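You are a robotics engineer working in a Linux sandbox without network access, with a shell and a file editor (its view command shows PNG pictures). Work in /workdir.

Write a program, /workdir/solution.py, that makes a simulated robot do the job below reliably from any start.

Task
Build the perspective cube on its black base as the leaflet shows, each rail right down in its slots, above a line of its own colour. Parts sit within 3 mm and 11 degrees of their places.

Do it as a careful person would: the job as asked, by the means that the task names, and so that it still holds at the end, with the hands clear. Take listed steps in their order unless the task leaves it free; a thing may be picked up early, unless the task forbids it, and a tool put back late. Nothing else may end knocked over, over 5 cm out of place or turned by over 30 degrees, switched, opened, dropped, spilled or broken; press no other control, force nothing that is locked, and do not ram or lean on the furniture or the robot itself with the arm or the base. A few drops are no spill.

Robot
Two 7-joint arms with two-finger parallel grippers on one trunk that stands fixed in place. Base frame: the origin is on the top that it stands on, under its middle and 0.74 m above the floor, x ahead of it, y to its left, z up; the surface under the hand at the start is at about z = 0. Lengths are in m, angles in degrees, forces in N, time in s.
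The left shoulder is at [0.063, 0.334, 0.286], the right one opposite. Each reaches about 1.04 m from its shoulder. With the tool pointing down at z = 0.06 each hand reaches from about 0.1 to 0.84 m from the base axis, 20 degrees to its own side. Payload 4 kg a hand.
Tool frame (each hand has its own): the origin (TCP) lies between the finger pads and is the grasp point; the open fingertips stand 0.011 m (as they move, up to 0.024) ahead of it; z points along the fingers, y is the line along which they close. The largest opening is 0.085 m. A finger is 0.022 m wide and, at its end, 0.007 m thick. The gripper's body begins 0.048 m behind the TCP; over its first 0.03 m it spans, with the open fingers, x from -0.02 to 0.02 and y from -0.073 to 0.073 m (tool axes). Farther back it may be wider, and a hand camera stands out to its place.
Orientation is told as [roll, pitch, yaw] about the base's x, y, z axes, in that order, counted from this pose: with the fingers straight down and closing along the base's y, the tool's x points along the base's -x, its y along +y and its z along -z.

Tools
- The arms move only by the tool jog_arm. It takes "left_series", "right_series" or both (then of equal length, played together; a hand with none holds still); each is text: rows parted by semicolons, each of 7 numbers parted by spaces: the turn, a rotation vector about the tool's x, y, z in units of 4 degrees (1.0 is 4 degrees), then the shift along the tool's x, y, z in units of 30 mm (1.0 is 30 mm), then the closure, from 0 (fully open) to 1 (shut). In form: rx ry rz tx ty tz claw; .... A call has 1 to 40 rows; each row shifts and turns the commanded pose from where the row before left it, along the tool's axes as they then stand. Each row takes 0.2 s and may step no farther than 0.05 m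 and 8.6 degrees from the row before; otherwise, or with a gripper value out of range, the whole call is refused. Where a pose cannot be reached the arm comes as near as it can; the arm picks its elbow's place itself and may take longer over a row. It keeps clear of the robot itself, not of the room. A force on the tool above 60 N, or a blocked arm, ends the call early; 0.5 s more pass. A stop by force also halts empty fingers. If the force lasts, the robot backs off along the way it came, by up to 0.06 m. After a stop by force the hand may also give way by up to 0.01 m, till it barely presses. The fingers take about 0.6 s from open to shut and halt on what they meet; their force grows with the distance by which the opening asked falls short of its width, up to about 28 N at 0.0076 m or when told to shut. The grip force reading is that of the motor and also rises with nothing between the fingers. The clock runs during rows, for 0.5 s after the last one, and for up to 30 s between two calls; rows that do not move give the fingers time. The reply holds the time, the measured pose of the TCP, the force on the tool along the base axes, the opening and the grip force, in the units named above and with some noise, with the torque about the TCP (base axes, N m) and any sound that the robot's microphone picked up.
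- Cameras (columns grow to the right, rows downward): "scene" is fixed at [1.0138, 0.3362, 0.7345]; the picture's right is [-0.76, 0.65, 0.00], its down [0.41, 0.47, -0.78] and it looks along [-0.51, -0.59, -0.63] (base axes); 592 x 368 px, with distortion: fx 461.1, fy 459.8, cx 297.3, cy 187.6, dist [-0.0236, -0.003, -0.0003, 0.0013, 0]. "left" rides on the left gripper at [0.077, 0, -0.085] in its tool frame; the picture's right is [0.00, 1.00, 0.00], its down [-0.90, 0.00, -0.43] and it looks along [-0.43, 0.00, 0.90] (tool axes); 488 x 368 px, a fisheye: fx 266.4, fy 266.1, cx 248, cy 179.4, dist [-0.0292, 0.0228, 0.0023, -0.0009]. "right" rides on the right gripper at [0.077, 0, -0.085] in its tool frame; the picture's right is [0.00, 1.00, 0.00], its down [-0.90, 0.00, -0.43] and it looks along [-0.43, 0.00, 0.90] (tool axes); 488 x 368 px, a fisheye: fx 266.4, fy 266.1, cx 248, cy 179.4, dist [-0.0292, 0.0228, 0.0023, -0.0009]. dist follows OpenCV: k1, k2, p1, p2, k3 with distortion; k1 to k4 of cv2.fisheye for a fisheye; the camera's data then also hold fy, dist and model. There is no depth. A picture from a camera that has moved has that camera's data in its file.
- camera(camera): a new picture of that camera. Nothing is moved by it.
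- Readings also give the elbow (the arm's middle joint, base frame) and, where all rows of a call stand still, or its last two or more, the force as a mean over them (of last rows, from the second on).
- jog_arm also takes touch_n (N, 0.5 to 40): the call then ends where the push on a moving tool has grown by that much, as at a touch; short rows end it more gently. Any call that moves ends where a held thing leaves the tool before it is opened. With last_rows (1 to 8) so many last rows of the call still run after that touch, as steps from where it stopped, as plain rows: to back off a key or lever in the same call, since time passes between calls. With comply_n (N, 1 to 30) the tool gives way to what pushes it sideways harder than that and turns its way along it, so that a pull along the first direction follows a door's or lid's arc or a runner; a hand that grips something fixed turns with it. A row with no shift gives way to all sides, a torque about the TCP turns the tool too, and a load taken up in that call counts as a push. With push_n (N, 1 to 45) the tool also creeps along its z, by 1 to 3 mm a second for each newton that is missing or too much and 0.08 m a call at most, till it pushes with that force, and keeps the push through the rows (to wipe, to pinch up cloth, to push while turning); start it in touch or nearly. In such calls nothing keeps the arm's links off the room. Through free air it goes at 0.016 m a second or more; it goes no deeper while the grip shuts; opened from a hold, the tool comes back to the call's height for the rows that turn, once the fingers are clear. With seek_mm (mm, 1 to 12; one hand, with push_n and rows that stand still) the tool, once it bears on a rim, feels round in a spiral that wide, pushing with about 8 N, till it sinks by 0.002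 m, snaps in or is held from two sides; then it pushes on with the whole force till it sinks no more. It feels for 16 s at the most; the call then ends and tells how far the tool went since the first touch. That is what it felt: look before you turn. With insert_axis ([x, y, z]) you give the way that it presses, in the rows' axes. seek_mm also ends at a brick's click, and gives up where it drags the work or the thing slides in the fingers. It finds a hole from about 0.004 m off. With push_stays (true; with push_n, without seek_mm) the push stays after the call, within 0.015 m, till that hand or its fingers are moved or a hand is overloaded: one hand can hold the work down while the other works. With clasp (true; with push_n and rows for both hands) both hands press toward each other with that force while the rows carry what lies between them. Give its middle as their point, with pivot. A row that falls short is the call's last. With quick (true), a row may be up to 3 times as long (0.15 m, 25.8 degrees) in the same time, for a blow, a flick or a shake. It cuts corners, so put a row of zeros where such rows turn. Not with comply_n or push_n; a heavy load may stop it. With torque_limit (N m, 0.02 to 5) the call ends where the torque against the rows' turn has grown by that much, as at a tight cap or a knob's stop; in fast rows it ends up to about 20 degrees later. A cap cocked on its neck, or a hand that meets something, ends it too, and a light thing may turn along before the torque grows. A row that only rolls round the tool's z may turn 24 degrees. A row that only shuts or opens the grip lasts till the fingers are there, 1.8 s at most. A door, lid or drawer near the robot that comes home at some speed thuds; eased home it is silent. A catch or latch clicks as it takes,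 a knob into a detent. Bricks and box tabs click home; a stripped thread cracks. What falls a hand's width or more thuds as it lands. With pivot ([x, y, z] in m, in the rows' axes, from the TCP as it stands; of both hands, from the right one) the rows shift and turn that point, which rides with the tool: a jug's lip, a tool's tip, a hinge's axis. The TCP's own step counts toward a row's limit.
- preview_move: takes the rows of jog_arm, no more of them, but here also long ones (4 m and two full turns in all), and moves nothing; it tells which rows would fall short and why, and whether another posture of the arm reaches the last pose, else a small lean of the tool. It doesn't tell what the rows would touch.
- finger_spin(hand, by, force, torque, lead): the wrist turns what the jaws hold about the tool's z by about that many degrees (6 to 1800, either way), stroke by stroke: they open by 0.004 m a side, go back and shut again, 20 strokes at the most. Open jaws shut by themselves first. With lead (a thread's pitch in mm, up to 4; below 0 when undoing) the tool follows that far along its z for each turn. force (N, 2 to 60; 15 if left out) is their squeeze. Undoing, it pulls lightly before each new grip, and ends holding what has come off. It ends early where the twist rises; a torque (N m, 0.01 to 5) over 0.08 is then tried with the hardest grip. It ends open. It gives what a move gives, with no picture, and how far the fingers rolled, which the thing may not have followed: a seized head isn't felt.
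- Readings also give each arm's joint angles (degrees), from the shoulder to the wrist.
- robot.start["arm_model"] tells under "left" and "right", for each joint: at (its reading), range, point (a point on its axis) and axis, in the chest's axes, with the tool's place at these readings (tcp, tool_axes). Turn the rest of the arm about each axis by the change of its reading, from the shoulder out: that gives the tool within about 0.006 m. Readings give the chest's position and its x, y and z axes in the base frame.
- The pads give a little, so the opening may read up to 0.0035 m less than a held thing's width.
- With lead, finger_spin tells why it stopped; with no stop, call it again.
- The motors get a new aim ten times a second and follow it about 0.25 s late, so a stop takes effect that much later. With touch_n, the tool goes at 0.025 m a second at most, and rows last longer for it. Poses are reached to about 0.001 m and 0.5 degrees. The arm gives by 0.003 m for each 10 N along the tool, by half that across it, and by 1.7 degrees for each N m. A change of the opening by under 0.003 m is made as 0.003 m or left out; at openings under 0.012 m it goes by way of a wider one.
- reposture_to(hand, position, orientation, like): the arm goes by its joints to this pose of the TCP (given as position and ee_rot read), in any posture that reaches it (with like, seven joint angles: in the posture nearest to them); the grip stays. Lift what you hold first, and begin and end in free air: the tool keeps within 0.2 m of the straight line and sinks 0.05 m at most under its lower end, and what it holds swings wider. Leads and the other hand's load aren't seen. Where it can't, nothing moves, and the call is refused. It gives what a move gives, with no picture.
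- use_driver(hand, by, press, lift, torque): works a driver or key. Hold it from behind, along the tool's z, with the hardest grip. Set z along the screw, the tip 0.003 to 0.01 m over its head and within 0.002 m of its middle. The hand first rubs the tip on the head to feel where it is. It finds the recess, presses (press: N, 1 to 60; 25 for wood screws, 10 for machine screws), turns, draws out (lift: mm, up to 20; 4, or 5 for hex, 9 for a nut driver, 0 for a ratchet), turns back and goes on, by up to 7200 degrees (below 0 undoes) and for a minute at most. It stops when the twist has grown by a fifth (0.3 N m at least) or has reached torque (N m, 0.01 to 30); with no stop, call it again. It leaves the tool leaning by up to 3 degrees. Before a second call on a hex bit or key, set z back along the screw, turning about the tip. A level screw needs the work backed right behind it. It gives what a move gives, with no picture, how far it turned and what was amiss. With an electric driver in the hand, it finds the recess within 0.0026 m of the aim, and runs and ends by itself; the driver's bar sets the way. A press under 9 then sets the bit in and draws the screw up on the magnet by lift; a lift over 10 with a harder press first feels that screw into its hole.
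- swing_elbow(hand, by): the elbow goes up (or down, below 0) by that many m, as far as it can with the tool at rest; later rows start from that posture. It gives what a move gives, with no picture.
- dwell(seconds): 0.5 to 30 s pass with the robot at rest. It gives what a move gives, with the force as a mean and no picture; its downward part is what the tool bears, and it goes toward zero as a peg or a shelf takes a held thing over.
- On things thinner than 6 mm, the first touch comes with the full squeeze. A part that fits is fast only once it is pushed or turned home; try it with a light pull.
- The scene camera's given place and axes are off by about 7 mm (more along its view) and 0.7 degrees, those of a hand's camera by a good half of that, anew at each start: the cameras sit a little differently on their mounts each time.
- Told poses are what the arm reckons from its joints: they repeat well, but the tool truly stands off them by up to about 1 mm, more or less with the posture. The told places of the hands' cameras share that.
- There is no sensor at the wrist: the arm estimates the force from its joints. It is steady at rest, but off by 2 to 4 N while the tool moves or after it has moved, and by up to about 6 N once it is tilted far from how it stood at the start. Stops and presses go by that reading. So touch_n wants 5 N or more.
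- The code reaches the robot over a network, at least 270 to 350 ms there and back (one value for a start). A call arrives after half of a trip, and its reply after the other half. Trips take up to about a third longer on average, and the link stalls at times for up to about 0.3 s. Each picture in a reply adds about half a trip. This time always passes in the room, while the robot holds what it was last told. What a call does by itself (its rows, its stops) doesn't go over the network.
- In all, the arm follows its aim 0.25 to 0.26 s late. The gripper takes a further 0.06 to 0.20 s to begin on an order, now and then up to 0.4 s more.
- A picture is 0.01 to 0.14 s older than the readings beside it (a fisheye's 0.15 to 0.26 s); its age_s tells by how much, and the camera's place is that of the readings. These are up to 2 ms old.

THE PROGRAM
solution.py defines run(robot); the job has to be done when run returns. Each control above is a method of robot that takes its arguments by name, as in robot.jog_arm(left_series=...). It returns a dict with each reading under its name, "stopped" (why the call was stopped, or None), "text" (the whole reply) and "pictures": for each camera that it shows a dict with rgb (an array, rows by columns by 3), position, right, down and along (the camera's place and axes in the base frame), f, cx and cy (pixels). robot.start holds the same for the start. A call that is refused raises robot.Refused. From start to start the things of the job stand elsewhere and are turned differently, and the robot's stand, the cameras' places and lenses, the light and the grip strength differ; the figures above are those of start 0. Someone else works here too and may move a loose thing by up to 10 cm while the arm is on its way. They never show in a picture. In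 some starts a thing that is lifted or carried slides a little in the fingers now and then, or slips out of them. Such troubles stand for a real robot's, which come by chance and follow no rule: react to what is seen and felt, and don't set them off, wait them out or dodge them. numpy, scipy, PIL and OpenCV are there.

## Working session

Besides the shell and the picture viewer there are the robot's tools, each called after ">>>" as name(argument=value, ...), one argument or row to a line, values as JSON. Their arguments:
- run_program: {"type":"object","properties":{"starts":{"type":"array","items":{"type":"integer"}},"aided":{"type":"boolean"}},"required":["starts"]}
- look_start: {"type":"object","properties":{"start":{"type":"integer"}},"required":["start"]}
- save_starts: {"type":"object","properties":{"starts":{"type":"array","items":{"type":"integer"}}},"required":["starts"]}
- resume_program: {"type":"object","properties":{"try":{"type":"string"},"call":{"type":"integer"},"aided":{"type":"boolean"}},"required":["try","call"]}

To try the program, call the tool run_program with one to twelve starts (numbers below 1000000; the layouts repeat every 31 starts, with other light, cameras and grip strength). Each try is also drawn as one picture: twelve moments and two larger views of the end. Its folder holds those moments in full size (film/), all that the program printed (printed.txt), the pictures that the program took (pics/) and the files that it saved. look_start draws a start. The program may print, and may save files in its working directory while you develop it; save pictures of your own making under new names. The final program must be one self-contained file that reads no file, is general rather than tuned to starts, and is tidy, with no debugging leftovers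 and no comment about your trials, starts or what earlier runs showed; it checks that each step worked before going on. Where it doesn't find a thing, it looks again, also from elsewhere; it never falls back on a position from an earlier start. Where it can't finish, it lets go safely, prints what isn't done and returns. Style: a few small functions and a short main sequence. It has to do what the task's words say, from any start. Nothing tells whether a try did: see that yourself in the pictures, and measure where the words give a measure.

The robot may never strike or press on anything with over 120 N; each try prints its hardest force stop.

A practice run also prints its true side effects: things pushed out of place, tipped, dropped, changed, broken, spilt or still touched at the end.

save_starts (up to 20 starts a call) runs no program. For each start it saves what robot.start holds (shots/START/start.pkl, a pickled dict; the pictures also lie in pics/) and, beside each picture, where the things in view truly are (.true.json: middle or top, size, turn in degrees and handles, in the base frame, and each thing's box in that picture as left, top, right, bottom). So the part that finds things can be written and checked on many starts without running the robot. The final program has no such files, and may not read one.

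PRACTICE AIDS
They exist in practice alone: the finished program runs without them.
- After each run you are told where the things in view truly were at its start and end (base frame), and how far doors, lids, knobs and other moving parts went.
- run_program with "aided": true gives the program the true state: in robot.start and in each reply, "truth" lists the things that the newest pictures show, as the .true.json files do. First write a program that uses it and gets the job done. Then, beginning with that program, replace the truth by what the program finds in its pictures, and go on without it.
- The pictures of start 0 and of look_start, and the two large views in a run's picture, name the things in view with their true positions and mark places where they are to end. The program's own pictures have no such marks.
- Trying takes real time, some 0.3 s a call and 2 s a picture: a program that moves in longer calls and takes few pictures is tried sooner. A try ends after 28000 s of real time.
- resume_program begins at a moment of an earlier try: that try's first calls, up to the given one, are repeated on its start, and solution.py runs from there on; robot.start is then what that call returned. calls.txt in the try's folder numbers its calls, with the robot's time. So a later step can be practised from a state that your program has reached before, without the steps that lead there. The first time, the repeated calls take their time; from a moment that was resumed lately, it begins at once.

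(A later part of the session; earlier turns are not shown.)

View /workdir/v/a.png

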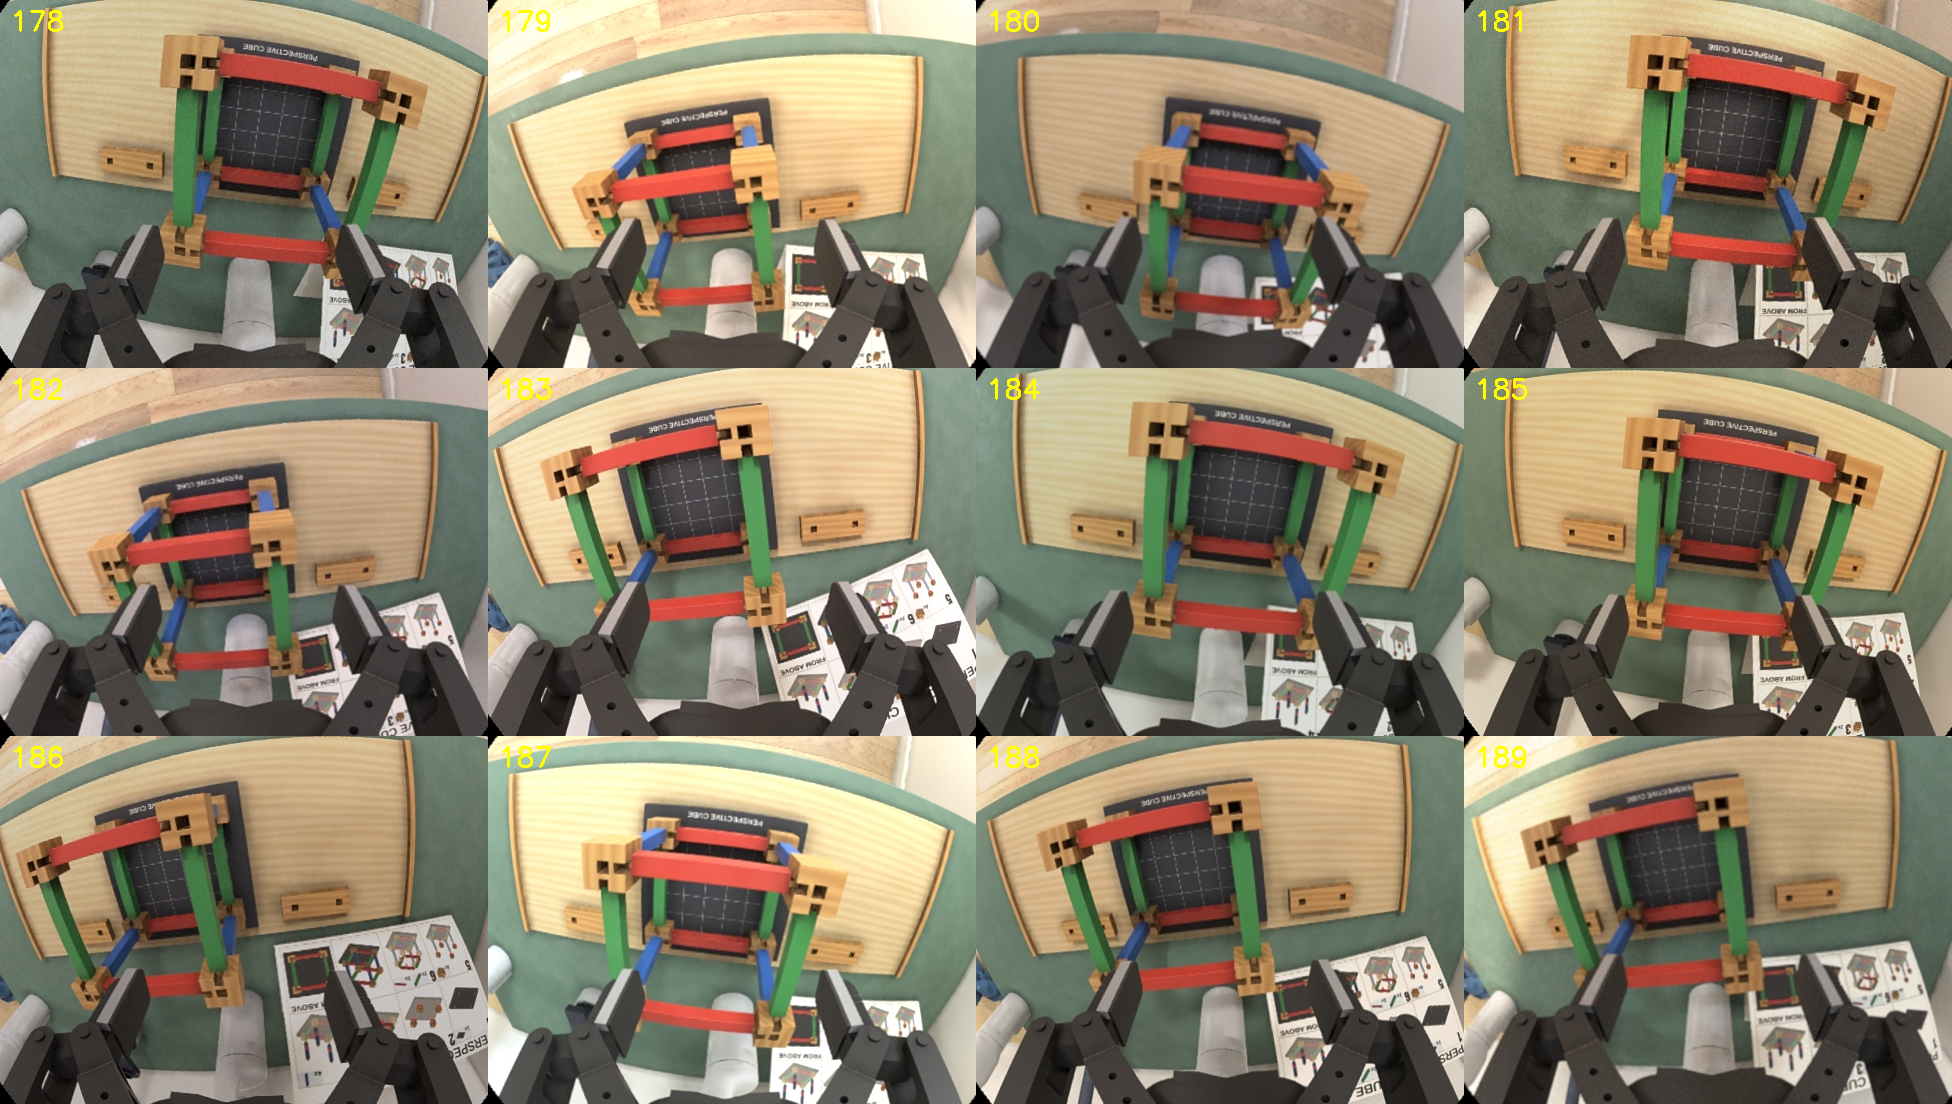

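View /workdir/v/b.png

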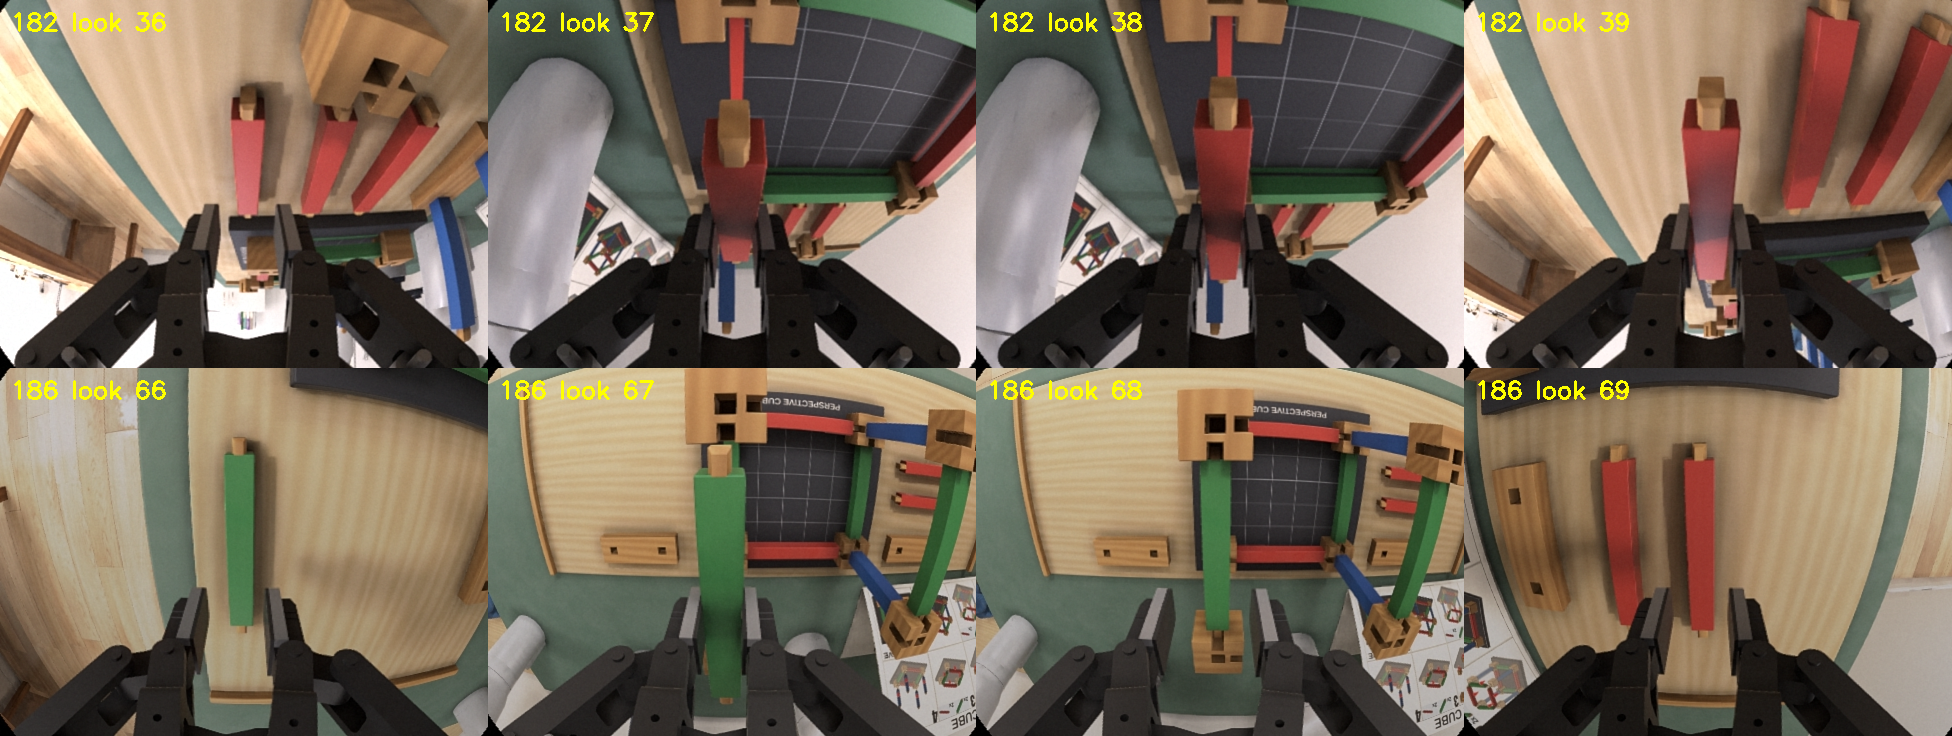

